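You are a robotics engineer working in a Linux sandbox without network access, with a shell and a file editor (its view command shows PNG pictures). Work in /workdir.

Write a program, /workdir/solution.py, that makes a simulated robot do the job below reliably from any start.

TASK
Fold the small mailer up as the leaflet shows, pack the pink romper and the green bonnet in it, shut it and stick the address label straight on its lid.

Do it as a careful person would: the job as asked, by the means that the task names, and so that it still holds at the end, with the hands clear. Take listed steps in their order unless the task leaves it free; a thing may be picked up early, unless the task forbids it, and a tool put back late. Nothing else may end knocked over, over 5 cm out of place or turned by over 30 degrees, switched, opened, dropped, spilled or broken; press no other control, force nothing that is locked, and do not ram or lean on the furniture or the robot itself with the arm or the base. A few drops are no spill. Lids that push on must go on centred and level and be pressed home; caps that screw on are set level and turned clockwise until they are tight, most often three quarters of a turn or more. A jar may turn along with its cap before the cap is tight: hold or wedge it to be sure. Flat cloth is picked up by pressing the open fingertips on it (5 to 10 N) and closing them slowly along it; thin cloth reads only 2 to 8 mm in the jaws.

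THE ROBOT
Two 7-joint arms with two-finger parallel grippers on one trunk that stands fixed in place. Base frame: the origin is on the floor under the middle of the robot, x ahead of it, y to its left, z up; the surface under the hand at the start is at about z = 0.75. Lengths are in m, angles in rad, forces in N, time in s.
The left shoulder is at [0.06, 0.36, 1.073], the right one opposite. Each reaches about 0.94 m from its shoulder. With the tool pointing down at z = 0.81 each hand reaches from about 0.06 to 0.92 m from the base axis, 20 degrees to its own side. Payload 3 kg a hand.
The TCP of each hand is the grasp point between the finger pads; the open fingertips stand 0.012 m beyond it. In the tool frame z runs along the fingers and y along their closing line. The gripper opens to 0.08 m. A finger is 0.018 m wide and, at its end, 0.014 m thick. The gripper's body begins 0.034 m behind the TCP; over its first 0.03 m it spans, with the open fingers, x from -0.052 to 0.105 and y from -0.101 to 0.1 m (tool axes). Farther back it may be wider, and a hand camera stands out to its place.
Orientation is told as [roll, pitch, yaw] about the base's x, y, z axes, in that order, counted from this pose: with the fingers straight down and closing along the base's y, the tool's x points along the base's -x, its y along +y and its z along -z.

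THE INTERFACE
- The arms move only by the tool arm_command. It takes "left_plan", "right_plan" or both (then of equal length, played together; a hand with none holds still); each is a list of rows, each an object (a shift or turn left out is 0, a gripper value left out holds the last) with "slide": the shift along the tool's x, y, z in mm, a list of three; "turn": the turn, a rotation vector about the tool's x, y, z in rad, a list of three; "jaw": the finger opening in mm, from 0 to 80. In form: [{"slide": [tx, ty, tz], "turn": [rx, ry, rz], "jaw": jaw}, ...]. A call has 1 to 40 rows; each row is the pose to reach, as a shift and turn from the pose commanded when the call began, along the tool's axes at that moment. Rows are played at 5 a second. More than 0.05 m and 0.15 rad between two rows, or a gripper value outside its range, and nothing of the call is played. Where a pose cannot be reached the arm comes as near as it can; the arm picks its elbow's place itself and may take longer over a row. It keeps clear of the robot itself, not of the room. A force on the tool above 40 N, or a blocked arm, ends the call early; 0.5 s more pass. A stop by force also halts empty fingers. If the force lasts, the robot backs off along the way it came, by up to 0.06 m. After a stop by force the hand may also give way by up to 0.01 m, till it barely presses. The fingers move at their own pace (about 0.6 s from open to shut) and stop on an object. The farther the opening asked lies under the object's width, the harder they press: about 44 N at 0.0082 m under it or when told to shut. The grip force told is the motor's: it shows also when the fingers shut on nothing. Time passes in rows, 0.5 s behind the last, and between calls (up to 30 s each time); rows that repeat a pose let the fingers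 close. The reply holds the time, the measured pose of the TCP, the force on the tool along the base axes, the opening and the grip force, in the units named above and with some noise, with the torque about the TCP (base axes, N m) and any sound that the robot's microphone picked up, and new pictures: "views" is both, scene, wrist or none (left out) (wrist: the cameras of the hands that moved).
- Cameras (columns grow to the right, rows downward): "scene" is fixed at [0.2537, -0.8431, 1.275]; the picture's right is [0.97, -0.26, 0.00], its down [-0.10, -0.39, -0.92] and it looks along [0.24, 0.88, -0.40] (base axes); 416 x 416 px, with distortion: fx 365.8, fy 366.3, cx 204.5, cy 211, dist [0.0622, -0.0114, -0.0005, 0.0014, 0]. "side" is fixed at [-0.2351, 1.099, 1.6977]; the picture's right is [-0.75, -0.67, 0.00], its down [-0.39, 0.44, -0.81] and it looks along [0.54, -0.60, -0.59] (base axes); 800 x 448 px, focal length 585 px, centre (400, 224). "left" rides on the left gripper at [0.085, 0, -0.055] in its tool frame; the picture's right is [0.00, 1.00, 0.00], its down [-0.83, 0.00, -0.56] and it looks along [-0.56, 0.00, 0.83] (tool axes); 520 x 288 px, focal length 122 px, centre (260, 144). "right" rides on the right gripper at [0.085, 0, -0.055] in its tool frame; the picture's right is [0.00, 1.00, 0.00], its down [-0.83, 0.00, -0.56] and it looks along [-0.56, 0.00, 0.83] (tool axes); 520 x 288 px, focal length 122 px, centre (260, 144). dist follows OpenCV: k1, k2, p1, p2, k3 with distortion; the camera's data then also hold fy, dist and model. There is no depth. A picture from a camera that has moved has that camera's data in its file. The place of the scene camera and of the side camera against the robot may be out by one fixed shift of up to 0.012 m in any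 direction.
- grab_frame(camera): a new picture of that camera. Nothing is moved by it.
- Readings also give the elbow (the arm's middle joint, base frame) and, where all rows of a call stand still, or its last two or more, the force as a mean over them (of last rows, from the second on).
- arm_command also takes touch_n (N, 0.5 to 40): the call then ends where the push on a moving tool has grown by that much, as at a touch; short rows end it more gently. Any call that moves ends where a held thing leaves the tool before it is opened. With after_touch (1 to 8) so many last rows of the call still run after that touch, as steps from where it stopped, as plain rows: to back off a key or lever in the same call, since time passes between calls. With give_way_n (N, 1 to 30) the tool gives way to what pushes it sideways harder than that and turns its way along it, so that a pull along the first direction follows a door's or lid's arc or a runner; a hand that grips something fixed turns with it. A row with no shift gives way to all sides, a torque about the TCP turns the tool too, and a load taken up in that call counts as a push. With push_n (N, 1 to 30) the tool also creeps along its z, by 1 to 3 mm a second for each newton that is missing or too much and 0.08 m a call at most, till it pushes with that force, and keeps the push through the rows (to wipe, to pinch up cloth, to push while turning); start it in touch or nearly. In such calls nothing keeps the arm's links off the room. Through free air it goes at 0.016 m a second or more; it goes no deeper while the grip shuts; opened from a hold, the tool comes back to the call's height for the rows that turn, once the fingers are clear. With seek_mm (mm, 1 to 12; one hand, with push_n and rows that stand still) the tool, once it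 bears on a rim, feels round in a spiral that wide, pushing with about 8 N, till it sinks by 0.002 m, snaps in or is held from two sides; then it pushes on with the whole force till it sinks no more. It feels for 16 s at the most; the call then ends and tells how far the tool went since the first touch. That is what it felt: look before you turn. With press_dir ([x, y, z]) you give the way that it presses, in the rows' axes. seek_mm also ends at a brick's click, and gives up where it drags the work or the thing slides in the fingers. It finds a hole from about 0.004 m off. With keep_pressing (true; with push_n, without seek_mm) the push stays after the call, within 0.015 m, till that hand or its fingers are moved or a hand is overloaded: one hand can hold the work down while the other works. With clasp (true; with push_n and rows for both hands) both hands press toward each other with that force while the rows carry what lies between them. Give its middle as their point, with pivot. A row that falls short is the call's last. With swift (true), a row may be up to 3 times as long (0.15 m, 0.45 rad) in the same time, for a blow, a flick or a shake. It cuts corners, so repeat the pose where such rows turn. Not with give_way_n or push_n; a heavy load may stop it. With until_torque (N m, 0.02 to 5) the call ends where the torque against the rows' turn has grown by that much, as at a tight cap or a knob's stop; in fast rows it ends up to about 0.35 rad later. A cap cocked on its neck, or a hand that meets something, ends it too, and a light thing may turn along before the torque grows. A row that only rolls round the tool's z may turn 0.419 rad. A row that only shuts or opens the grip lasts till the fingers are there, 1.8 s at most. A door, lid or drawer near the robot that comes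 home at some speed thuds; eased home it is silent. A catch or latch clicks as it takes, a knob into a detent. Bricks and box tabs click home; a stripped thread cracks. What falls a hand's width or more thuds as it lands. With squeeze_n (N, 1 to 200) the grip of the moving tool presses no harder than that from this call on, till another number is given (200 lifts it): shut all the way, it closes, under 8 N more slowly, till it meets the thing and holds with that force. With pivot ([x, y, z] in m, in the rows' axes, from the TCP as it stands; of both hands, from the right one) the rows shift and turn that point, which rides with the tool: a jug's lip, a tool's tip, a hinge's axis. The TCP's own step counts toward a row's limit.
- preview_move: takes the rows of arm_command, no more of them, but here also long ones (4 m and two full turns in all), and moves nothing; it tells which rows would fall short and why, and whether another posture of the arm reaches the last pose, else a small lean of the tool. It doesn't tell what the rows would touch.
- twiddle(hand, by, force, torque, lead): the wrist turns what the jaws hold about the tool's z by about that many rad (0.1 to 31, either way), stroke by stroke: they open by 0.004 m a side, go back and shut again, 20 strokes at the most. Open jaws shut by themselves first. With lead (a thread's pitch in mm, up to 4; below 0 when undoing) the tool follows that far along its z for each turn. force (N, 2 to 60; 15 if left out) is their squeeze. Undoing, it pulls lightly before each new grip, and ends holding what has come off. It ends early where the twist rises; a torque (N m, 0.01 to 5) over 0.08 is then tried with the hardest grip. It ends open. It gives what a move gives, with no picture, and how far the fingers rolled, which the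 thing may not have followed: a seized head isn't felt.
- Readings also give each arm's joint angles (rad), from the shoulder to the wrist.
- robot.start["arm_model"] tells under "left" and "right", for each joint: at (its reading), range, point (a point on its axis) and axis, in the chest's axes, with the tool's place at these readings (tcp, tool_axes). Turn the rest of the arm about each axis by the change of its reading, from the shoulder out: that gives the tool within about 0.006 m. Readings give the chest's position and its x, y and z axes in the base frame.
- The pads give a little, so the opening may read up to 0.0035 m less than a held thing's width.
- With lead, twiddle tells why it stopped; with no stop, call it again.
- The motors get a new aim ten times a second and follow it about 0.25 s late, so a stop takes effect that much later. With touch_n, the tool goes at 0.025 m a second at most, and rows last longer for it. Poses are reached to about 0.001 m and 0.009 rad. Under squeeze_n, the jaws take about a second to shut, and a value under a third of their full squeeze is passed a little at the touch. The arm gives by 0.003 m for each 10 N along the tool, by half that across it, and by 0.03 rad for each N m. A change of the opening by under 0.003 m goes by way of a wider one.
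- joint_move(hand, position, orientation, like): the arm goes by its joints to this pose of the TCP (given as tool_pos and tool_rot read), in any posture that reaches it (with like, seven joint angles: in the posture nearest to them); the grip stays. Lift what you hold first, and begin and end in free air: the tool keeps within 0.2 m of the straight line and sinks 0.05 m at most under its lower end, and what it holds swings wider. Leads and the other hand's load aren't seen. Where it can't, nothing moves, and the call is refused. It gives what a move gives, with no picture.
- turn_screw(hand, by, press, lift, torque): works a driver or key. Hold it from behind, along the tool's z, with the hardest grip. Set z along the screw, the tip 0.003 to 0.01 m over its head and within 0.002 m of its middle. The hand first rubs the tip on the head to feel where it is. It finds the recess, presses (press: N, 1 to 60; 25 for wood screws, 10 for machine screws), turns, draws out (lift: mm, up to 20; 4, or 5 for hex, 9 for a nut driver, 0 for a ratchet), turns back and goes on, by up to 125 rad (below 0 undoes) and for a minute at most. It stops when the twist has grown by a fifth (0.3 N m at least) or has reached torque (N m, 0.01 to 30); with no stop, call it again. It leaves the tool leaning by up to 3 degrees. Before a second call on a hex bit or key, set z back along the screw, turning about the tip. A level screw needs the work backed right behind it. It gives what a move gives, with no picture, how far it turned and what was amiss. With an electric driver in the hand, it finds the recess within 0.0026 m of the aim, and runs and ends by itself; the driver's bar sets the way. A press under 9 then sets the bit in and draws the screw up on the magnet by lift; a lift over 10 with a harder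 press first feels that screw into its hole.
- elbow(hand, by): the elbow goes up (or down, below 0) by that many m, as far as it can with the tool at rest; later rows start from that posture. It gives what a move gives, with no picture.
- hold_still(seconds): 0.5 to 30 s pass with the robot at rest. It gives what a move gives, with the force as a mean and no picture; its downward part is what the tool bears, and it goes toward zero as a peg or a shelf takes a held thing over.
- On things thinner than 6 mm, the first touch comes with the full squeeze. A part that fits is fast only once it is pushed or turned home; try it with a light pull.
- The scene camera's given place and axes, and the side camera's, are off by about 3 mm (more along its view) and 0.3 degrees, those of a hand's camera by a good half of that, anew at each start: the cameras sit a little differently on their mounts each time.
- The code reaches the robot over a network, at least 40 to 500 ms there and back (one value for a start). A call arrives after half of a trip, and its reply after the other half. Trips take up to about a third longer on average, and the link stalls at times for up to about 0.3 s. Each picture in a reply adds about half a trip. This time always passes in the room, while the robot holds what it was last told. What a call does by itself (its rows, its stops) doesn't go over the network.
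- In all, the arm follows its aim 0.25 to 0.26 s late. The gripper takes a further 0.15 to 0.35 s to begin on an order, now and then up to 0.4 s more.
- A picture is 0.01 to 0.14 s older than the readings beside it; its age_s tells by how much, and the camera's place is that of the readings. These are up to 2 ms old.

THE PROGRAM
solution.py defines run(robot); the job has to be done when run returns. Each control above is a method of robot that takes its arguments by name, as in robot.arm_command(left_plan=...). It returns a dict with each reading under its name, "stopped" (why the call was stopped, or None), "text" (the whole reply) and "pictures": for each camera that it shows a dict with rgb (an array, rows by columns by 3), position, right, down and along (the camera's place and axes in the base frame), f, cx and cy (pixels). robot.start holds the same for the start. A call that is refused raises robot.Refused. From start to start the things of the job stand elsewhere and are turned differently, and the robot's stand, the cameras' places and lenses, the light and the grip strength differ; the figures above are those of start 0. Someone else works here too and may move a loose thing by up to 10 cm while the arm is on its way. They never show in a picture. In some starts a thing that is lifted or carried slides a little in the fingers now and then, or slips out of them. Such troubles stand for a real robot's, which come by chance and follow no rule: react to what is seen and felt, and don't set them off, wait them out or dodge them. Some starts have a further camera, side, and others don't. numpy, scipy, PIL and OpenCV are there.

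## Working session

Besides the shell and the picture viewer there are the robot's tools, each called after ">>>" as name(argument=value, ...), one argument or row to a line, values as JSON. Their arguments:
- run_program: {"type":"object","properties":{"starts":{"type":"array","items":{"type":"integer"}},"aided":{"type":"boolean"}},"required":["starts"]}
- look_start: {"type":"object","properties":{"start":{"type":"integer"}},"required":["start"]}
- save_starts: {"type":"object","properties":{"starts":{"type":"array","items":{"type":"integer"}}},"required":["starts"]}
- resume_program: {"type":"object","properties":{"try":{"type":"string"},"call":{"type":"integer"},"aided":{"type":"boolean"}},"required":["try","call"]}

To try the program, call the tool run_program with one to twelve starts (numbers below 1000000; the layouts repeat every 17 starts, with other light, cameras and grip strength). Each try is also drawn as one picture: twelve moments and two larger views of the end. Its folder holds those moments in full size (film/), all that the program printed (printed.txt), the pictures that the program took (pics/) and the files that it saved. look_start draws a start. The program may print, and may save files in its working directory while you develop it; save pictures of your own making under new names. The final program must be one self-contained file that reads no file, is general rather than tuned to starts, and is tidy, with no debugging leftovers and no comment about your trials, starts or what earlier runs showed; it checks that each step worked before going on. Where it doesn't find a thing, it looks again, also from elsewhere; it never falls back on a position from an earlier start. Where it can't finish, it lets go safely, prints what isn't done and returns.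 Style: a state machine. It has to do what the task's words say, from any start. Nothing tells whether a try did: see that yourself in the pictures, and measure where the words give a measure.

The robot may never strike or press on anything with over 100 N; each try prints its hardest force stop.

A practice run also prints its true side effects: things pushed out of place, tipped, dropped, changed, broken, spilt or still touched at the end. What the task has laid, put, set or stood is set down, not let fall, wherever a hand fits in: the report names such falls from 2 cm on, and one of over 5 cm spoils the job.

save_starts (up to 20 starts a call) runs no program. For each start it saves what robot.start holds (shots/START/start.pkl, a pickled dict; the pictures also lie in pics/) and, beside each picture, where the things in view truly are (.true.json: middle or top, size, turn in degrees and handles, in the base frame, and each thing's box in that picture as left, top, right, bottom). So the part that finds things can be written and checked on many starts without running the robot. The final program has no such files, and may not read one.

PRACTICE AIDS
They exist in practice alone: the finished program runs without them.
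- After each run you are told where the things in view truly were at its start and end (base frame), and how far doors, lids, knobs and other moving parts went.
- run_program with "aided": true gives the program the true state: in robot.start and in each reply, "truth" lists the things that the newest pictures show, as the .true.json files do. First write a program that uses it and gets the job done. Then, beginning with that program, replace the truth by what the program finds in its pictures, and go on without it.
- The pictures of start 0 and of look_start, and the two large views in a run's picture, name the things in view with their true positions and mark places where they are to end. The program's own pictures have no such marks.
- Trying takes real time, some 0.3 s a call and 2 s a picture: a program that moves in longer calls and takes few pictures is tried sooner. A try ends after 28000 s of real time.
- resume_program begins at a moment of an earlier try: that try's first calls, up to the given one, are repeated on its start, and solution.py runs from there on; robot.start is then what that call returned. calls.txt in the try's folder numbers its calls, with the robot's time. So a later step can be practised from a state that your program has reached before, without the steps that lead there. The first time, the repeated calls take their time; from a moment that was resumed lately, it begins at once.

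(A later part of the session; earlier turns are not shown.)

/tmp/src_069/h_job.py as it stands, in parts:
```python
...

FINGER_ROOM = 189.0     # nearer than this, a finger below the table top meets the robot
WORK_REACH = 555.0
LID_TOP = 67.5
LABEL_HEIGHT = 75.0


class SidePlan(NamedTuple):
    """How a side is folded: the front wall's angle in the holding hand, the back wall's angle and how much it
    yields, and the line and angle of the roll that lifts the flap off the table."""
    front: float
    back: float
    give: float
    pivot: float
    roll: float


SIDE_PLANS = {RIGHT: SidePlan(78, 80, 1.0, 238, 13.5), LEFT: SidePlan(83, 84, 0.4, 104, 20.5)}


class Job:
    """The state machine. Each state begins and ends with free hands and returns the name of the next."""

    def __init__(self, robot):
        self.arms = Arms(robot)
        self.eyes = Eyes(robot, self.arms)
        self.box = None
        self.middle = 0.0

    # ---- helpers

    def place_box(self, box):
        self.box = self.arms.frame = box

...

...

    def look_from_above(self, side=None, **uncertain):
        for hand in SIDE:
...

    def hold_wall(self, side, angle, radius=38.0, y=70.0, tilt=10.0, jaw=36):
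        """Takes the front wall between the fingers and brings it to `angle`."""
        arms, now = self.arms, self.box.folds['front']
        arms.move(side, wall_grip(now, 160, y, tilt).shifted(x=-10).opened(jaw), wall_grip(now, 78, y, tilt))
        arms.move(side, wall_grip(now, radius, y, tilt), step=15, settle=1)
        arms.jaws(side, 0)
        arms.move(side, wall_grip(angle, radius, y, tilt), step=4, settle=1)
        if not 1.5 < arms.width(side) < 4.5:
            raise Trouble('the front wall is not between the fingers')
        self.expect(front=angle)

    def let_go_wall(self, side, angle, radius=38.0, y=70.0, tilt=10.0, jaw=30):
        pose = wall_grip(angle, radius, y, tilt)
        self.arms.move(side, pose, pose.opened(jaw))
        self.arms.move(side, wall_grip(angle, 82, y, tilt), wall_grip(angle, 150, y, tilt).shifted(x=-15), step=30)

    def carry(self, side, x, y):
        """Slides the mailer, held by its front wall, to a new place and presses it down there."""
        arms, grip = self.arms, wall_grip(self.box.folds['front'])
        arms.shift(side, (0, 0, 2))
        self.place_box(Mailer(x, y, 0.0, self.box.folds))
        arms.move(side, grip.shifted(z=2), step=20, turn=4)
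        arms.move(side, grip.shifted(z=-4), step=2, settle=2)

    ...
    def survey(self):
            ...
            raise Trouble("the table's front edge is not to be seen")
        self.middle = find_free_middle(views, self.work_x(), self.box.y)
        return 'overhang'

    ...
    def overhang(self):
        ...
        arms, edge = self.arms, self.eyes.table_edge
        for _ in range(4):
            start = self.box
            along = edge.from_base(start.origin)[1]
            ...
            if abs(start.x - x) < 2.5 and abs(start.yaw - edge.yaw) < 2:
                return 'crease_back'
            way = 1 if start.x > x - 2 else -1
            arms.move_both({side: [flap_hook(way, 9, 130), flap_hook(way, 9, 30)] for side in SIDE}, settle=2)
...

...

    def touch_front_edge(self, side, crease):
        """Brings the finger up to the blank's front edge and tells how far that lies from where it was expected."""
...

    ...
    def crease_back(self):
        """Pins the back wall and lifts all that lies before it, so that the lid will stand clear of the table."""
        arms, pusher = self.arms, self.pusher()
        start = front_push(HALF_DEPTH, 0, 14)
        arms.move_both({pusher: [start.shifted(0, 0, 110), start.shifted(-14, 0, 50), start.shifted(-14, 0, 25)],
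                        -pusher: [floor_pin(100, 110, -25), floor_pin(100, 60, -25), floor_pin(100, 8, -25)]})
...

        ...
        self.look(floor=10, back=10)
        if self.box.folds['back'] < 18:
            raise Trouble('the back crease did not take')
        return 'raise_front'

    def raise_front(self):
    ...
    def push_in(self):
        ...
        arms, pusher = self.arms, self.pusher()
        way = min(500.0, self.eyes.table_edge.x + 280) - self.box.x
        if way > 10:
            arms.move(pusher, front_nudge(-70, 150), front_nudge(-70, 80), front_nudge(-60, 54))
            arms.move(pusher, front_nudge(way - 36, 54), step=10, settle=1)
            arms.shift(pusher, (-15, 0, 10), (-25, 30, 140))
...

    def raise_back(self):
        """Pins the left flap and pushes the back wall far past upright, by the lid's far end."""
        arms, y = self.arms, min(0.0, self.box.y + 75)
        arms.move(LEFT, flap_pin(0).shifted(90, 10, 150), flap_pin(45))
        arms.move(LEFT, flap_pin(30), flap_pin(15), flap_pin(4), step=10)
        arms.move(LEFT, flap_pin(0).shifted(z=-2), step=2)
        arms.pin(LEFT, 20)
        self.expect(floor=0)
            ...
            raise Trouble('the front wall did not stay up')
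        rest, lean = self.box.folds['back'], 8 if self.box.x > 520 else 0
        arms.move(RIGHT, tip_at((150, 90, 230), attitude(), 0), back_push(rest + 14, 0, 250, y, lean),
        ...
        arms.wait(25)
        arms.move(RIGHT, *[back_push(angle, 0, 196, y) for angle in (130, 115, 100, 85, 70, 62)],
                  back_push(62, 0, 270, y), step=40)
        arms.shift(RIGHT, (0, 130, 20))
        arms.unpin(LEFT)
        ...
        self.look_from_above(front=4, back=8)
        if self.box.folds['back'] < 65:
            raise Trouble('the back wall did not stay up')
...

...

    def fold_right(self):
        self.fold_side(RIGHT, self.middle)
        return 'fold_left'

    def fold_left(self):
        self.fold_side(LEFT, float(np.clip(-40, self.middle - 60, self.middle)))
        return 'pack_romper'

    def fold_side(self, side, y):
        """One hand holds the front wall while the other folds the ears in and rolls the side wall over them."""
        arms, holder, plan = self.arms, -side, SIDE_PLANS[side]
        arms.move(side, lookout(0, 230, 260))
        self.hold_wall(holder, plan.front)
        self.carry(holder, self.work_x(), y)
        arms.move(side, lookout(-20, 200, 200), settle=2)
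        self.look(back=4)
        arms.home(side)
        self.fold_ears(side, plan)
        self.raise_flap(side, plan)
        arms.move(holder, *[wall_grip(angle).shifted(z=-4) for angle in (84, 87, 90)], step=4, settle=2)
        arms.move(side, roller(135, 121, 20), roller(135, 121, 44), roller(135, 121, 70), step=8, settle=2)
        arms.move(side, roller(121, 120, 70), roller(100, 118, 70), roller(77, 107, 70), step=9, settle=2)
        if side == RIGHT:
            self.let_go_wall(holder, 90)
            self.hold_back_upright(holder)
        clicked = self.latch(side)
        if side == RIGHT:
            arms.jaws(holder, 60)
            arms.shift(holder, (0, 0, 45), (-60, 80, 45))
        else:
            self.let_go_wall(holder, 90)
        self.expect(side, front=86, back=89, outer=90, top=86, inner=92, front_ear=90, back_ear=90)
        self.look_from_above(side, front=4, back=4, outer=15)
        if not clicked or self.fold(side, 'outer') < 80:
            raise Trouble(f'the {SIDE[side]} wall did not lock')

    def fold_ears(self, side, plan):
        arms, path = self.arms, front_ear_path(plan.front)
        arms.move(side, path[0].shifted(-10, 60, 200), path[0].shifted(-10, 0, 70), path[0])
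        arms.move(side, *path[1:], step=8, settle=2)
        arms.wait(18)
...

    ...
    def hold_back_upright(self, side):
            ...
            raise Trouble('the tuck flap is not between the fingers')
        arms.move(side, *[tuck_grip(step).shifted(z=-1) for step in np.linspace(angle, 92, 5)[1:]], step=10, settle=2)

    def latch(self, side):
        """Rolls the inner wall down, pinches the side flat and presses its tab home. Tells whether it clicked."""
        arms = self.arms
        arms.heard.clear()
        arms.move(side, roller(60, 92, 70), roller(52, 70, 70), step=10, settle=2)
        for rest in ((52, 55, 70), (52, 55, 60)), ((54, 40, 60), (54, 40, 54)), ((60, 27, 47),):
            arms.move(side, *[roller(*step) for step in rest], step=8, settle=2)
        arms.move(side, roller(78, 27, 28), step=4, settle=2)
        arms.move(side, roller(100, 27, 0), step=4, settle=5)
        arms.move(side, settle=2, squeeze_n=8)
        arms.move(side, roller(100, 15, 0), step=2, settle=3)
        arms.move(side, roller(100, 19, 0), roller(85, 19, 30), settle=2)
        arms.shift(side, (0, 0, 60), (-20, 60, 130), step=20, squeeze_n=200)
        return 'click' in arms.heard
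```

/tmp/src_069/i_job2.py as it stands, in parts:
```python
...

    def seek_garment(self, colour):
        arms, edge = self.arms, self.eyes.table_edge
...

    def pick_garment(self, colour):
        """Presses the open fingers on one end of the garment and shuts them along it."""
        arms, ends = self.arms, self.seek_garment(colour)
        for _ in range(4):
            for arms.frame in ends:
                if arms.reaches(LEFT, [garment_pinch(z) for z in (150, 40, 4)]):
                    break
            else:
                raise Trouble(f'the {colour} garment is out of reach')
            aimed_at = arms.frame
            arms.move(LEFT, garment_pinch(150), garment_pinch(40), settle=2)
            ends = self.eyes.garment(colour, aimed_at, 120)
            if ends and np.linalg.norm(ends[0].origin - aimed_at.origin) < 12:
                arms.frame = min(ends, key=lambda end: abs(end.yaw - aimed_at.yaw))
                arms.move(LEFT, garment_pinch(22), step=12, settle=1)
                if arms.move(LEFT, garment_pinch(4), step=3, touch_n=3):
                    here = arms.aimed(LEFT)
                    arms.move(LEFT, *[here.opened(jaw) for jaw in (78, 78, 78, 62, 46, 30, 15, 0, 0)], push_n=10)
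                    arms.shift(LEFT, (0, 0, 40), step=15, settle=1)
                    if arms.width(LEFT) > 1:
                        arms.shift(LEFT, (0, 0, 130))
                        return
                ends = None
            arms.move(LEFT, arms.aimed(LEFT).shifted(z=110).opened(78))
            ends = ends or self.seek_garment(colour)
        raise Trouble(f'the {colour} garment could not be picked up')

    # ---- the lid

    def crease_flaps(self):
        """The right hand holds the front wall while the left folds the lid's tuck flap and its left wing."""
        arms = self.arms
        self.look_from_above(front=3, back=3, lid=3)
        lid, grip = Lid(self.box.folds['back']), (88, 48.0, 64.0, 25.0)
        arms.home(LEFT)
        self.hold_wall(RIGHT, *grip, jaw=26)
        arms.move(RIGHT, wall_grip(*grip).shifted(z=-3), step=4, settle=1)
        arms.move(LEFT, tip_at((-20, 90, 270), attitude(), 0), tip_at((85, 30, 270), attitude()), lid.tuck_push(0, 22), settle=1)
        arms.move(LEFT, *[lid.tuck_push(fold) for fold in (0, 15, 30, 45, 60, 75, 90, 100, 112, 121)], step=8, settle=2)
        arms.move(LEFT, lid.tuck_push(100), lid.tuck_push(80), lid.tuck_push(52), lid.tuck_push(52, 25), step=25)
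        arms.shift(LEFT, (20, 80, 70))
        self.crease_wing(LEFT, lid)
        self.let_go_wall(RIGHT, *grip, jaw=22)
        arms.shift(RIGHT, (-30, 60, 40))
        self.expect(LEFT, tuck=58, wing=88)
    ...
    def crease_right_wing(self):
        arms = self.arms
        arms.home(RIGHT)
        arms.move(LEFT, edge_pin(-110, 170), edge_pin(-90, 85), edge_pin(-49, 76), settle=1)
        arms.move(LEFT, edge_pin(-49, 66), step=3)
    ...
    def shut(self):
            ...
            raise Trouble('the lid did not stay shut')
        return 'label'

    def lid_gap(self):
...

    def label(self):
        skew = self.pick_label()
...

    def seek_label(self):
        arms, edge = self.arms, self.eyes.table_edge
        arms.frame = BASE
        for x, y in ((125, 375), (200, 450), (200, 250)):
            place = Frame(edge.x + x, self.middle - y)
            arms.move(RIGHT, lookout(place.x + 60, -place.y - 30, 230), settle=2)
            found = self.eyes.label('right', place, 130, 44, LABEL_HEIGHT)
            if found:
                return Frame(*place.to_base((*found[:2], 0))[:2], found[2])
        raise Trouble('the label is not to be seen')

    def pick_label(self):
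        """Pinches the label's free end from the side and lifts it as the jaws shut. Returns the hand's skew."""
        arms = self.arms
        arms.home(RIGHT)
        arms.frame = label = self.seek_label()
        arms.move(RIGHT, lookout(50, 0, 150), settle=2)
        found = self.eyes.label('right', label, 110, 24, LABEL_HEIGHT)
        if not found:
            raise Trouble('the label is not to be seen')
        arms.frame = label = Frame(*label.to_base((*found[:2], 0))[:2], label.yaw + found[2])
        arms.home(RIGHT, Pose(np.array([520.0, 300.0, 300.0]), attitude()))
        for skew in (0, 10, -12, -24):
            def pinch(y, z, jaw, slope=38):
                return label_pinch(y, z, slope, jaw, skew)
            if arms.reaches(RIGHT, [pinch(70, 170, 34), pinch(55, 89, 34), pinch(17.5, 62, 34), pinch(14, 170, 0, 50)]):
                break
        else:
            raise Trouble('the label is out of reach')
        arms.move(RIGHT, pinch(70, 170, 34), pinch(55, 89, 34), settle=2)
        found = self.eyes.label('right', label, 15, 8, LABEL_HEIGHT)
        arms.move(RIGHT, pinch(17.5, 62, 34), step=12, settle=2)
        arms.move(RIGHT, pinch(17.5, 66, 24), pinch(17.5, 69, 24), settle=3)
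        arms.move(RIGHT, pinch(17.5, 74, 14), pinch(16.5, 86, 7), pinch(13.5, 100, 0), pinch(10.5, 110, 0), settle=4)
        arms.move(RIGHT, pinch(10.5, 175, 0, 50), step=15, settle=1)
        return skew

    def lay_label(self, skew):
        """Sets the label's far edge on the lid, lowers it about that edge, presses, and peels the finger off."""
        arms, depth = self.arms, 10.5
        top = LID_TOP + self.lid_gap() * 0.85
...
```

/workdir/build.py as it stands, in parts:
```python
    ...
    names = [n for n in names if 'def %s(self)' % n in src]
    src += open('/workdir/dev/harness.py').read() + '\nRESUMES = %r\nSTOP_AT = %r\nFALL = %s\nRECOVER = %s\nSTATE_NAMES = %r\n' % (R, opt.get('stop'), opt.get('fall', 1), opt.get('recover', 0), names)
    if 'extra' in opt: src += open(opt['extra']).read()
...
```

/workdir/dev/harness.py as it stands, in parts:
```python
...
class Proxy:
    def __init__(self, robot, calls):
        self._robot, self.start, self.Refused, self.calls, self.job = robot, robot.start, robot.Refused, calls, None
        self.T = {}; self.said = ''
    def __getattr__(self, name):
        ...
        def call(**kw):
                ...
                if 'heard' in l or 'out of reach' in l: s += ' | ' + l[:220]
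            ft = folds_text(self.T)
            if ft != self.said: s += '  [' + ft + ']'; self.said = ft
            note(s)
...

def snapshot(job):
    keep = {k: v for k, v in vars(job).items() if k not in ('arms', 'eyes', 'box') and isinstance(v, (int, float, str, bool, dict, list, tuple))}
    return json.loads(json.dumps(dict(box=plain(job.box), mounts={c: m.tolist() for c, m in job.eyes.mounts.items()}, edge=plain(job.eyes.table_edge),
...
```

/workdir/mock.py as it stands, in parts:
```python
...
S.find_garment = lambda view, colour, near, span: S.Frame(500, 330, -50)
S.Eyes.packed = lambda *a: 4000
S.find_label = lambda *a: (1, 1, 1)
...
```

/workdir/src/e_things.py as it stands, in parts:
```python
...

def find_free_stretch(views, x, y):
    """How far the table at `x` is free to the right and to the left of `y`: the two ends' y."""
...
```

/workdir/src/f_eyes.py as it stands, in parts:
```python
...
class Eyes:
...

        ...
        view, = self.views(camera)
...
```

```bash
cd /workdir && python3 - <<'E'
def sub(f, a, b):
    s = open('src/'+f).read(); assert s.count(a) == 1, (f, a, s.count(a)); open('src/'+f, 'w').write(s.replace(a, b))
def between(f, a, b, new):
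    s = open('src/'+f).read(); i = s.index(a); j = s.index(b, i) if b else len(s); open('src/'+f, 'w').write(s[:i] + new + s[j:])
H, I = 'h_job.py', 'i_job2.py'
between(H, 'FINGER_ROOM =', 'class SidePlan', '''FINGER_ROOM = 189.0     # nearer than this, a finger below the table top meets the robot
WORK_REACH = 555.0
LID_TOP = 67.5
LABEL_HEIGHT = 75.0
LABEL_GRIP = (-31.5, 30.0)
GRIP_DEPTH = 10.5
MOST_VISITS = 3

# state: (what it does, the creases that are in doubt when it has failed and by how many degrees)
STATES = {
    'survey': ('find the flat mailer', None),
    'overhang': ("slide the blank to the table's edge", {}),
    'crease_back': ('crease the back wall', {'floor': 15, 'back': 15}),
    'raise_front': ('fold the front wall up', {'floor': 15, 'front': 40}),
    'push_in': ('push the blank back in', {'floor': 15}),
    'raise_back': ('fold the back wall up', {'floor': 15, 'front': 6, 'back': 25}),
    'fold_right': ('fold and lock the right wall', {'front': 6, 'back': 6, 'right front ear': 40, 'right back ear': 40,
                                                    'right outer': 30, 'right top': 20, 'right inner': 20}),
    'fold_left': ('fold and lock the left wall', {'front': 6, 'back': 6, 'left front ear': 40, 'left back ear': 40,
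                                                  'left outer': 30, 'left top': 20, 'left inner': 20}),
    'pack_romper': ('pack the romper', {'front': 3, 'back': 3}),
    'pack_bonnet': ('pack the bonnet', {'front': 3, 'back': 3}),
    'crease_flaps': ('fold the tuck flap and the left wing', {'lid': 6, 'tuck': 30, 'left wing': 40}),
    'crease_right_wing': ('fold the right wing', {'lid': 6, 'right wing': 40}),
    'shut': ('shut the lid', {'lid': 40, 'tuck': 15}),
    'pick_label': ('take the label', {'lid': 4}),
    'lay_label': ('lay the label on the lid', {'lid': 4}),
    'rub_label': ('rub the label down', {'lid': 4}),
}


''')
between(H, '    """The state machine.', '    # ---- helpers', '''    """The state machine. Each state checks its own result and returns the name of the next, or raises Trouble."""

    def __init__(self, robot):
        self.arms = Arms(robot)
        self.eyes = Eyes(robot, self.arms)
        self.box = None
        self.middle = self.left_end = 0.0       # the y of the blank as found, and of the free table's left end
        self.put_down = {}                      # hand: how it sets down what it holds
        self.label_grip = (*LABEL_GRIP, 0.0)    # the jaws' x and y on the label, and their skew

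''')
between(H, '    def look_from_above', '    def hold_wall', '''    def park(self, side):
        """Brings a hand up beside the mailer, with its elbow up."""
        self.arms.home(side, HOME.shifted(y=max(side * self.box.y, side * self.box.y / 2)))

    def look_from_above(self, side=None, **uncertain):
        self.arms.frame = self.box
        for hand in SIDE:
            self.park(hand)
        x = max(-20.0, 370 - self.box.x)
        self.arms.move_both({hand: [lookout(x, 190, 215)] for hand in SIDE}, settle=2)
        self.look(side, **uncertain)

''')
between(H, '    def hold_wall', '    def carry', '''    def hold_wall(self, side, angle, radius=38.0, y=70.0, tilt=10.0, jaw=36):
        """Takes the front wall between the fingers and brings it to `angle`."""
        arms, now = self.arms, self.box.folds['front']
        arms.move(side, wall_grip(now, 160, y, tilt).shifted(x=-10).opened(jaw), wall_grip(now, 78, y, tilt))
        arms.move(side, wall_grip(now, radius, y, tilt), step=15, settle=1)
        arms.jaws(side, 0)
        arms.move(side, wall_grip(angle, radius, y, tilt), step=4, settle=1)
        if not 1.5 < arms.width(side) < 4.5:
            raise Trouble('the front wall is not between the fingers')
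        self.expect(front=angle)
        self.put_down[side] = partial(self.let_go_wall, side, radius, y, tilt, max(22, jaw - 6))

    def let_go_wall(self, side, radius, y, tilt, jaw):
        arms, angle = self.arms, self.box.folds['front']
        pose = wall_grip(angle, radius, y, tilt)
        arms.move(side, pose, pose.opened(jaw), step=20)
        arms.move(side, wall_grip(angle, 82, y, tilt), wall_grip(angle, 150, y, tilt).shifted(x=-15), step=30)

    def let_go(self, side):
        self.put_down.pop(side)()

''')
sub(H, "        self.middle = find_free_middle(views, self.work_x(), self.box.y)\n", "        self.middle, self.left_end = self.box.y, find_left_end(views, self.work_x(), self.box.y)\n")
between('e_things.py', 'def find_free_stretch', None, '''def find_left_end(views, x, y):
    """The y at which the free table ends, at `x` and to the left of a blank that lies at `y`."""
    frame, half, cell = Frame(x, y), (50, 420), 4.0
    free = np.max([view.plan(view.table | view.card, frame, half, cell=cell) for view in views], 0) > 0.5
    taken = np.flatnonzero(np.convolve(free.mean(0) < 0.7, np.ones(5), 'same') == 5) * cell - half[1]
    return y + float(taken[taken > BLANK_REACH].min(initial=half[1]))
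''')
between(H, '        for _ in range(4):\n            start = self.box', '    def touch_front_edge', '''        depth = 0.8
        for _ in range(5):
            start = self.box
            inward, along, _ = edge.from_base(start.origin)
            room = edge.to_base((0, along + 105 * self.pusher(), 0))[0] - FINGER_ROOM
            wanted = float(np.clip(room, 10, 15))
            if 8.5 < -FRONT_EDGE - inward < wanted + 2.5 and abs(start.yaw - edge.yaw) < 2:
                return 'crease_back'
            x, y, _ = edge.to_base((-FRONT_EDGE - wanted, along, 0))
            way = 1 if start.x > x - 2 else -1
            arms.move_both({side: [flap_hook(way, 9, 130), flap_hook(way, 9, 30)] for side in SIDE}, settle=2)
            self.look()
            if np.linalg.norm(self.box.origin - start.origin) < 4:
                self.slide_blank(way, Mailer(x, y, edge.yaw, start.folds), depth)
                depth = 0.3
            arms.move_both({side: [arms.aimed(side).shifted(4 * way, 0, 3), arms.aimed(side).shifted(45, 0, 130)]
                            for side in SIDE}, settle=2)
            self.look()
        raise Trouble("the blank will not stay at the table's edge")

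    def slide_blank(self, way, goal, z):
        """Both hands set their fingertips, `z` above the table, at the side flaps' edges and draw the blank along."""
        arms, start = self.arms, self.box
        arms.move_both({side: [flap_hook(way, 9, 6)] for side in SIDE}, step=12, settle=1)
        arms.move_both({side: [flap_hook(way, 9, z)] for side in SIDE}, step=1)
        self.place_box(goal)
        begin = {side: goal.pose_from_base(side, start.pose_to_base(side, flap_hook(way, 0, z))) for side in SIDE}
        arms.move_both({side: [begin[side], flap_hook(way, 0, z)] for side in SIDE}, step=4, settle=2)

''')
sub(H, """        arms, pusher = self.arms, self.pusher()
        start = front_push(HALF_DEPTH, 0, 14)
""", """        if self.box.folds['back'] > 18:
            return 'raise_front'
        arms, pusher = self.arms, self.pusher()
        start = front_push(HALF_DEPTH, 0, 14)
""")
sub(H, """        if self.box.folds['back'] < 18:
            raise Trouble('the back crease did not take')
        return 'raise_front'
""", """        return 'crease_back'
""") if False else None
sub(H, """        arms, pusher = self.arms, self.pusher()
        start = front_push(-HALF_DEPTH, 0, 14)
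""", """        if self.box.folds['front'] > 65:
            return 'push_in'
        arms, pusher = self.arms, self.pusher()
        start = front_push(-HALF_DEPTH, 0, 14)
""")
sub(H, "self.eyes.table_edge.x + 280)", "self.eyes.table_edge.x + 268)")
sub(H, "        arms, y = self.arms, min(0.0, self.box.y + 75)\n", """        if self.box.folds['back'] > 73:
            return 'fold_right'
        arms, y = self.arms, float(np.interp(self.box.y, (-100, -50, 0, 100), (-25, 0, 0, 35)))
""")
sub(H, "arms.pin(LEFT, 20)", "arms.pin(LEFT, 26)")
sub(H, "rest, lean = self.box.folds['back'], 8 if self.box.x > 520 else 0", "rest, lean = self.box.folds['back'], 8")
sub(H, """        arms.move(RIGHT, *[back_push(angle, 0, 196, y) for angle in (130, 115, 100, 85, 70, 62)],
                  back_push(62, 0, 270, y), step=40)
""", """        arms.move(RIGHT, *[back_push(angle, 0, radius, y) for angle, radius in (
            (130, 196), (115, 196), (100, 198), (88, 204), (79, 215), (76, 270))], step=30)
""")
sub(H, "if self.box.folds['back'] < 65:", "if self.box.folds['back'] < 73:")
between(H, '    def fold_right', '    def fold_ears', '''    def fold_right(self):
        self.fold_side(RIGHT, min(self.middle + 30, self.left_end - 260))
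        return 'fold_left'

    def fold_left(self):
        self.fold_side(LEFT, float(np.clip(min(-40, self.left_end - 315), self.middle - 45, self.middle)))
        return 'pack_romper'

    def locked(self, side):
        return self.fold(side, 'outer') > 78

    def fold_side(self, side, y):
        """At `y`, one hand holds the front wall while the other folds the ears in and rolls the side wall over them."""
        if self.locked(side):
            return
        if self.fold(side, 'inner') > 35:
            raise Trouble(f'the {SIDE[side]} flap has curled up and cannot be rolled again')
        arms, holder, plan = self.arms, -side, SIDE_PLANS[side]
        arms.move(side, lookout(0, 230, 260))
        self.hold_wall(holder, plan.front)
        self.carry(holder, self.work_x(), y)
        arms.move(side, lookout(-20, 200, 200), settle=2)
        self.look(back=4)
        self.park(side)
        if not self.ears_in(side):
            self.fold_ears(side, plan)
        self.raise_flap(side, plan)
        arms.move(holder, *[wall_grip(angle).shifted(z=-4) for angle in (84, 87, 90)], step=4, settle=2)
        self.expect(front=90)
        arms.move(side, roller(135, 121, 20), roller(135, 121, 44), roller(135, 121, 70), step=8, settle=2)
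        arms.move(side, roller(121, 120, 70), roller(100, 118, 70), roller(77, 107, 70), step=9, settle=2)
        if side == RIGHT:
            self.let_go(holder)
            self.hold_back_upright(holder)
        self.latch(side)
        self.let_go(holder)
        self.expect(side, front=86, back=89, outer=90, top=84, inner=96, front_ear=90, back_ear=90)
        self.look_from_above(side, front=4, back=4, outer=15)
        if not self.locked(side):
            raise Trouble(f'the {SIDE[side]} wall did not lock')
        self.expect(side, outer=90)

    def ears_in(self, side):
        return min(self.fold(side, 'front ear'), self.fold(side, 'back ear')) > 55

''')
s = open('src/'+H).read(); import re
print(re.findall(r".*k ear'\)\) < 55.*", s))
s = re.sub(r"        if .*k ear'\)\) < 55:", "        if not self.ears_in(side):", s); open('src/'+H, 'w').write(s)
between(H, "        arms.move(side, *[tuck_grip(step)", None, '''        arms.move(side, *[tuck_grip(step).shifted(z=-1) for step in np.linspace(angle, 92, 5)[1:]], step=10, settle=2)
        self.put_down[side] = partial(self.let_go_tuck, side)

    def let_go_tuck(self, side):
        self.arms.jaws(side, 60)
        self.arms.shift(side, (0, 0, 45), (-60, 80, 45))

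    def latch(self, side):
        """Rolls the inner wall down, pinches the side flat and presses till its tab clicks home."""
        arms = self.arms
        arms.heard.clear()
        arms.move(side, roller(60, 92, 70), roller(52, 70, 70), step=10, settle=2)
        for rest in ((52, 55, 70), (52, 55, 60)), ((54, 40, 60), (54, 40, 54)), ((60, 27, 47),):
            arms.move(side, *[roller(*step) for step in rest], step=8, settle=2)
        y = 96.0 if side == RIGHT else 99.0
        for z in (15, 13, 11, 9):
            arms.move(side, roller(y - 21, 27, 28), step=4, settle=2, squeeze_n=200)
            arms.move(side, roller(y, 27, 0), step=4, settle=5)
            for _ in range(3):
                drag = arms.force(side)[1]
                if abs(drag) < 2.5:
                    break
                y += 0.6 * drag
                arms.move(side, roller(y, 27, 0), step=2, settle=3)
            arms.move(side, settle=2, squeeze_n=8)
            arms.move(side, roller(y, z, 0), step=2, settle=3)
            arms.move(side, roller(y, z + 4, 0), roller(y - 15, z + 4, 30), settle=2)
            if 'click' in arms.heard:
                break
        arms.shift(side, (0, 0, 60), (-20, 60, 130), step=20, squeeze_n=200)
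''')
E
head -12 src/i_job2.py; grep -n "ears_in" src/h_job.py
```

```text
["        if min(self.fold(side, 'front ear'), self.fold(side, 'back ear')) < 55:"]

    # ---- the garments

    def pack_romper(self):
        self.pack('pink', 30)
        return 'pack_bonnet'

    def pack_bonnet(self):
        self.pack('green', 33)
        return 'crease_flaps'

    def pack(self, colour, height):
321:        if not self.ears_in(side):
339:    def ears_in(self, side):
359:        if not self.ears_in(side):
```

```bash
cd /workdir && python3 - <<'E'
def sub(f, a, b):
    s = open('src/'+f).read(); assert s.count(a) == 1, (f, a, s.count(a)); open('src/'+f, 'w').write(s.replace(a, b))
def between(f, a, b, new):
    s = open('src/'+f).read(); i = s.index(a); j = s.index(b, i) if b else len(s); open('src/'+f, 'w').write(s[:i] + new + s[j:])
H, I = 'h_job.py', 'i_job2.py'
sub(H, "        y = 96.0 if side == RIGHT else 99.0\n", "        y = 99.5\n")
sub(H, """            self.let_go(holder)
            self.hold_back_upright(holder)
""", """            self.let_go(holder)
            self.box.y += 5     # once it is free, the mailer gives way to the hand on its flap
            self.hold_back_upright(holder)
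""")
between(I, '    def pack(self', '    def seek_garment', '''    def pack(self, colour, height):
        arms = self.arms
        arms.move(RIGHT, lookout(-20, 235, 215))
        if self.is_packed(colour):
            return
        self.pick_garment(colour)
        arms.frame = self.box

        def held(x, y, z):
            return tip_at((x, y, z), attitude(lean=13))
        arms.move(LEFT, held(-22, 170, 175), held(-7, 15, 175), settle=1)
        if arms.width(LEFT) < 1:
            raise Trouble(f'the {colour} garment slipped from the fingers')
        arms.move(LEFT, held(-5, 15, height + 55), held(-3, 28, height + 22), held(-2, 36, height), step=20, settle=2)
        arms.jaws(LEFT, 44)
        del self.put_down[LEFT]
        arms.move(LEFT, held(-7, 34, 110), held(-30, 40, 180), step=25)
        if not self.is_packed(colour):
            raise Trouble(f'the {colour} garment is not in the mailer')
        self.look(front=3, back=3)

    def is_packed(self, colour):
        self.arms.move(LEFT, lookout(-10, 40, 215), settle=2)
        return self.eyes.packed(colour, self.box) > 1000

''')
between(I, '    def pick_garment', '    # ---- the lid', '''    def pick_garment(self, colour):
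        """Presses the open fingers on one end of the garment and shuts them along it."""
        arms, ends = self.arms, self.seek_garment(colour)
        for _ in range(4):
            aimed_at = arms.frame = self.end_in_reach(ends)
            arms.move(LEFT, garment_pinch(150), garment_pinch(40), settle=2)
            ends = self.eyes.garment(colour, aimed_at, 120)
            if ends and np.linalg.norm(ends[0].origin - aimed_at.origin) < 12:
                arms.frame = min(ends, key=lambda end: abs(end.yaw - aimed_at.yaw))
                if self.pinch_up():
                    self.put_down[LEFT] = partial(self.put_garment_back, arms.frame)
                    arms.shift(LEFT, (0, 0, 130))
                    return
                ends = None
            arms.move(LEFT, arms.aimed(LEFT).shifted(z=110).opened(78))
            ends = ends or self.seek_garment(colour)
        raise Trouble(f'the {colour} garment could not be picked up')

    def end_in_reach(self, ends):
        for end in ends:
            self.arms.frame = end
            if self.arms.reaches(LEFT, [garment_pinch(z) for z in (150, 40, 4)]):
                return end
        raise Trouble('the garment is out of reach')

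    def pinch_up(self):
        arms = self.arms
        arms.move(LEFT, garment_pinch(22), step=12, settle=1)
        if not arms.move(LEFT, garment_pinch(4), step=3, touch_n=3):
            return False
        arms.jaws(LEFT, 78, 78, 78, 62, 46, 30, 15, 0, 0, push_n=10)
        arms.shift(LEFT, (0, 0, 40), step=15, settle=1)
        return arms.width(LEFT) > 1

    def put_garment_back(self, place):
        arms = self.arms
        if arms.width(LEFT) > 1:
            arms.frame = place
            here = arms.aimed(LEFT)
            arms.move(LEFT, here.shifted(z=max(0.0, 190 - here.tcp[2])), garment_pinch(175).opened(0))
            arms.move(LEFT, garment_pinch(22).opened(0), garment_pinch(22), step=20, settle=2)

''')
sub(I, "(88, 48.0, 64.0, 25.0)\n        arms.home(LEFT)", "(88, 50.0, 57.0, 35.0)\n        self.park(LEFT)")
sub(I, "        self.let_go_wall(RIGHT, *grip, jaw=22)\n", "        self.let_go(RIGHT)\n")
sub(I, "        arms.home(RIGHT)\n        arms.move(LEFT, edge_pin(-110", "        self.park(RIGHT)\n        arms.move(LEFT, edge_pin(-110")
sub(I, "        arms.home(LEFT)\n        arms.home(RIGHT)\n", "        self.park(LEFT)\n        self.park(RIGHT)\n")
sub(I, "        return 'label'\n", "        return 'pick_label'\n")
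between(I, '    def label(self):', None, '''    def seek_label(self):
        """The label's frame on its feeder."""
        arms, edge = self.arms, self.eyes.table_edge
        for x, y in ((125, 375), (200, 450), (200, 250)):
            place = arms.frame = Frame(edge.x + x, self.middle - y)
            arms.move(RIGHT, lookout(60, -30, 230), settle=2)
            label = arms.frame = self.eyes.label('right', place, 130, 44, LABEL_HEIGHT)
            if label:
                arms.move(RIGHT, lookout(50, 0, 150), settle=2)
                label = self.eyes.label('right', label, 110, 24, LABEL_HEIGHT)
            if label:
                return label
        arms.frame = BASE
        raise Trouble('the label is not to be seen')

    def pick_label(self):
        """Pinches the label's free end from the side and lifts it as the jaws shut."""
        arms = self.arms
        self.park(RIGHT)
        label = arms.frame = self.seek_label()
        arms.home(RIGHT, HOME.shifted(0, 80, 30))

        def pinch(y, z, jaw, slope=38):
            return label_pinch((LABEL_GRIP[0], y, z), slope, jaw, skew)
        for skew in (0, 10, -12, -24):
            if arms.reaches(RIGHT, [pinch(70, 170, 34), pinch(55, 89, 34), pinch(17.5, 62, 34), pinch(14, 170, 0, 50)]):
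                break
        else:
            raise Trouble('the label is out of reach')
        arms.move(RIGHT, pinch(70, 170, 34), pinch(55, 89, 34), settle=2)
        seen = self.eyes.label('right', label, 15, 8, LABEL_HEIGHT)
        if not seen or np.linalg.norm(seen.origin - label.origin) > 7:
            raise Trouble('the label has moved')
        arms.move(RIGHT, pinch(17.5, 62, 34), step=12, settle=2)
        arms.move(RIGHT, pinch(17.5, 66, 24), pinch(17.5, 69, 24), settle=3)
        arms.move(RIGHT, pinch(17.5, 74, 14), pinch(16.5, 86, 7), pinch(13.5, 100, 0), pinch(10.5, 110, 0), settle=4)
        arms.move(RIGHT, pinch(10.5, 175, 0, 50), step=15, settle=1)
        self.label_grip = (*LABEL_GRIP, skew)
        return 'lay_label'

    def label_on_edge(self, angle, slope, jaw, up=0.0):
        """The right hand's pose with the label's far edge `up` above the lid and the label raised by `angle`."""
        x, y, skew = self.label_grip
        half, top = LABEL_SIZE[1] / 2, LID_TOP + 0.85 * self.lid_gap() + up
        point = (x + 1.5, (half + y) * cos(angle) - half, top + (half + y) * sin(angle))
        return label_pinch(point, slope, jaw, skew, GRIP_DEPTH)

    def measure_label_grip(self):
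        """The left camera looks how the label sits in the right hand. Tells by how much it had turned, or None."""
        x, y, skew = self.label_grip
        hand = self.arms.measured(RIGHT)
        axes = hand.axes @ attitude(0, skew, -90).T @ rot('x', -3)
        plane = Plane(hand.point((0, 0, FINGERTIP[2] - GRIP_DEPTH)) + axes @ (-x, y, 0), axes)
        found = find_label(self.eyes.views('left')[0], plane, 18, 24)
        if not found:
            return None
        x, y, _ = (x - found[0], -y - found[1], 0) @ rot('z', found[2])
        self.label_grip = (x, -y, skew + found[2])
        return abs(found[2])

    def lay_label(self):
        """Sets the label's far edge on the lid, lowers it about that edge, presses, and peels the finger off."""
        arms, edge = self.arms, self.label_on_edge
        arms.frame = self.box
        arms.move(LEFT, lookout(40, 150, 200), lookout(40, 140, 135))
        arms.move(RIGHT, edge(50, 50, 0, 75))
        for _ in range(3):
            arms.move(RIGHT, edge(50, 50, 0, 14), settle=3)
            turned = self.measure_label_grip()
            if turned is None:
                arms.shift(RIGHT, (0, 30, 90))
                return 'rub_label' if self.label_on_lid() else 'pick_label'
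            if turned < 2:
                break
        arms.move(RIGHT, edge(50, 50, 0, 12), edge(50, 50, 0), step=3, settle=1)
        arms.move(RIGHT, *[edge(50, 50, jaw) for jaw in (8, 16, 24, 30)], settle=2)
        arms.move(RIGHT, *[edge(angle, slope, 30) for angle, slope in ((46, 62), (40, 74), (33, 84), (30, 92), (29, 95))],
                  step=8, settle=2)
        arms.move(RIGHT, edge(14, 95, 30), step=3, touch_n=4)
        press = {'push_n': 8, 'press_dir': arms.downward(RIGHT)}
        arms.move(RIGHT, settle=3, **press)
        here = arms.aimed(RIGHT)
        arms.move(RIGHT, *[Pose(here.point((0, (jaw - 30) / 2, 0)), here.axes, jaw) for jaw in range(35, 75, 5)],
                  settle=3, **press)
        arms.shift(RIGHT, (0, 0, 30), (0, 30, 100), step=15)
        return 'rub_label'

    def label_on_lid(self):
        self.look_from_above(lid=4)
        return self.eyes.label('left', self.box, 40, 24, LID_TOP + self.lid_gap() / 2)

    def rub_label(self):
        arms, label = self.arms, self.label_on_lid()
        if not label:
            raise Trouble('the label is not on the lid')
        top = LID_TOP + self.lid_gap() / 2
        arms.move(RIGHT, lookout(-20, 290, 230))
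        arms.frame = label
        arms.move(LEFT, tip_at((-30, 0, 130), attitude(), 20))
        for x in (-30, -10, 10, 30):
            arms.move(LEFT, tip_at((x, 0, top + 14), attitude()))
            arms.move(LEFT, tip_at((x, 0, LID_TOP - 8), attitude()), step=3, touch_n=5)
            arms.move(LEFT, settle=4, push_n=9)
            arms.shift(LEFT, (0, 0, 18))
        arms.shift(LEFT, (0, 30, 100))
        label = self.label_on_lid()
        if not label or self.lid_gap() > 14:
            raise Trouble('the label or the lid has come up again')
        if abs(label.yaw - self.box.yaw) > 5:
            print(f'Not done: the label sticks, but {abs(label.yaw - self.box.yaw):.0f} degrees askew.')
        return None

    # ---- the machine

    def clear_hands(self):
        """After trouble: brings both hands clear of the work, setting down what they hold."""
        for side in sorted(SIDE, key=lambda hand: hand in self.put_down):
            self.arms.frame = self.box or BASE
            if side in self.put_down:
                with suppress(Trouble):
                    self.let_go(side)
            with suppress(Trouble):
                self.arms.withdraw(side)

    def run(self, state='survey'):
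        visits, in_doubt = Counter(), None
        while state:
            visits[state] += 1
            if visits[state] > MOST_VISITS:
                left_to_do = list(STATES.values())[list(STATES).index(state):]
                print('Not done: ' + '; '.join(what for what, _ in left_to_do) + '.')
                return
            try:
                if in_doubt is not None:
                    self.look_from_above(**in_doubt)
                state, in_doubt = getattr(self, state)(), None
            except Trouble as trouble:
                what, in_doubt = STATES[state]
                print(f'Could not {what}: {trouble}.')
                self.clear_hands()
        print('The mailer is packed, shut and labelled.')


def run(robot):
    Job(robot).run()
''')
between('f_eyes.py', '    def label(self', None, '''    def label(self, camera, near, span, turn, height):
        """The frame of a label that lies level, `height` above the table and within `span` and `turn` of `near`."""
        found = find_label(self.views(camera)[0], near, span, turn, height)
        return found and Frame(*near.to_base((*found[:2], 0))[:2], near.yaw + found[2])

    def held_label(self, camera, plane):
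        """The label's x, y and yaw in the plane in which a hand holds it, or None."""
        return find_label(self.views(camera)[0], plane, 18, 24)
''')
sub(I, "find_label(self.eyes.views('left')[0], plane, 18, 24)", "self.eyes.held_label('left', plane)")
# harness
s = open('dev/harness.py').read()
i = s.index('    def label(self, camera, plane'); j = s.index('def snapshot')
s = s[:i] + '''    def said(self, plane, got, **kw):
        self.record('label', self.last_views, plane=(plane.origin, plane.axes), got=got, **kw)
        t = self.T.get('address label')
        note('   LABEL got %s true %s' % (got and np.round(got, 1), t and (np.round((np.array(t['centre']) * 1000 - plane.origin) @ plane.axes, 1).tolist(), round(t.get('yaw', 999) + 90 - heading(*plane.axes[:2, 0]), 1), t.get('tilt'))))
    def label(self, camera, near, span, turn, height):
        got = super().label(camera, near, span, turn, height)
        self.said(near, got and (*near.from_base(got.origin)[:2], got.yaw - near.yaw), span=span, turn=turn, height=height)
        return got
    def held_label(self, camera, plane):
        got = super().held_label(camera, plane); self.said(plane, got, span=18, turn=24, height=0)
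        return got

''' + s[j:]
s = s.replace("""            ft = folds_text(self.T)
""", """            ft = folds_text(self.T); t = self.T.get('address label')
            if t and 'label' in self.state: ft += ' lab(%.0f %.0f %.0f) y%.0f t%s' % (*(np.array(t['centre']) * 1000 - (0, 0, 750)), t.get('yaw', 999) + 90, t.get('tilt'))
""").replace("self.T = {}; self.said = ''", "self.T = {}; self.said = self.state = ''")
s = s.replace("if k not in ('arms', 'eyes', 'box')", "if k not in ('arms', 'eyes', 'box', 'put_down')")
open('dev/harness.py', 'w').write(s)
E
python3 build.py fall=0 recover=1 && python3 mock.py 9 && grep -E "==|!!" /tmp/mock/trace.txt
```

```text
The mailer is packed, shut and labelled.
END rub_label t=787 wall=3
== survey call 0 t=0 wall 0
== overhang call 12 t=13 wall 1
== crease_back call 23 t=26 wall 1
== raise_front call 36 t=50 wall 1
== push_in call 58 t=109 wall 2
== raise_back call 67 t=123 wall 2
== fold_right call 88 t=186 wall 2
== fold_left call 150 t=340 wall 2
== pack_romper call 207 t=484 wall 3
== pack_bonnet call 209 t=488 wall 3
== crease_flaps call 211 t=490 wall 3
== crease_right_wing call 241 t=566 wall 3
== shut call 258 t=620 wall 3
== pick_label call 282 t=698 wall 3
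== lay_label call 295 t=720 wall 3
== rub_label call 306 t=742 wall 3
```

```bash
cd /workdir && sed -n 1,30p dev/audit.py | cut -c1-220; timeout 280 python3 dev/audit.py 0 3 2>&1 | tail -30
```

```text
"""replays the mock run and reports hand-hand and hand-obstacle clearances"""
import sys, os, re, numpy as np, importlib.util
sys.path.insert(0,'/workdir/dev'); import obst
from scipy.spatial import cKDTree
from scipy.spatial.transform import Rotation as Rot
g={}; exec(open('/workdir/clear.py').read(),g); hand_pts=g['hand_pts']
def record(n, patch=None):
    src=open('/workdir/mock.py').read().replace("S.run(Robot())","")
    sys.argv=['mock',str(n)]; M={}; exec(src,M); S=M['S']; R=M['Robot'](); log=[]
    O=obst.things(n)
    def garment(view,colour,near,span):
        t=O.get({'pink':'pink romper','green':'green bonnet'}[colour]) or O.get('pink romper') or O['green bonnet']; return S.Frame(t['centre'][0]*1000,t['centre'][1]*1000,t['yaw']-90)
    S.find_garment=garment
    L=O['address label']
    def label(view,plane,span,turn,height=0.0):
        if abs(height-75)<.1:
            p=plane.from_base(np.array(L['centre'])*1000); return (p[0],p[1],(L['yaw']+180)%180-90-plane.yaw)
        return (0.,0.,0.)
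    S.find_label=label
    def where():
        fr=sys._getframe(2); w=[]
        while fr:
            if isinstance(fr.f_locals.get('self'),S.Job): w.append('%s:%d'%(fr.f_code.co_name,fr.f_lineno)); job=fr.f_locals['self']
            fr=fr.f_back
        return w[0]+'<'+w[-2].split(':')[0], job.box and job.box.copy()
    ac,jm=R.arm_command,R.joint_move
    def arm_command(**kw):
        w=where(); P=dict(R.p); W=dict(R.w)
        for k in range(max(len(kw.get(h+'_plan',())) for h in P)):
            row={}
layout 0
The mailer is packed, shut and labelled.
END rub_label t=790 wall=2
  hands raise_front:1202<raise_front 18 palm fin+
  hands push_in:1219<push_in 8 palm palm
  hands park:1040<push_in 21 palm palm
  hands latch:1361<fold_left 18 palm blk
  hands latch:1363<fold_left 10 palm blk
  hands latch:1366<fold_left 14 palm blk
   raise_back:1230<raise_back bagged navy top 10 l cam
   raise_back:1231<raise_back bagged navy top 12 l cam
   raise_back:1238<raise_back bagged navy top 12 l cam
   raise_back:1240<raise_back bagged navy top 12 l cam
   raise_back:1242<raise_back bagged navy top 12 l cam
   raise_back:1244<raise_back bagged navy top 12 l cam
   raise_back:1246<raise_back bagged navy top 12 l cam
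   raise_back:1247<raise_back bagged navy top 12 l cam
   fold_ears:1314<fold_left bagged navy top 9 l palm
   raise_flap:1330<fold_left bagged grey top 14 r cam
   raise_flap:1331<fold_left bagged grey top 14 r cam
   raise_flap:1332<fold_left bagged grey top 14 r cam
layout 3
The mailer is packed, shut and labelled.
END rub_label t=790 wall=3
   fold_ears:1310<fold_left bagged navy top 12 l l7
   fold_ears:1314<fold_left bagged navy top 14 l palm
```

```bash
cd /workdir && python3 - <<'E'
s=open('src/h_job.py').read()
s=s.replace("""        if way > 10:
            arms.move(pusher, front_nudge(-70, 150)""","""        if way > 10:
            arms.shift(-pusher, (0, 50, 0))
            arms.move(pusher, front_nudge(-70, 150)""")
open('src/h_job.py','w').write(s)
m=open('mock.py').read()
m=m.replace("S.Eyes.packed = lambda *a: 4000","import itertools; _p = itertools.cycle((0, 4000)); S.Eyes.packed = lambda *a: next(_p)")
open('mock.py','w').write(m)
E
python3 build.py fall=0 recover=1 && python3 mock.py 9 && grep -cE "==|!!" /tmp/mock/trace.txt
```

```text
The mailer is packed, shut and labelled.
END rub_label t=844 wall=3
16
```

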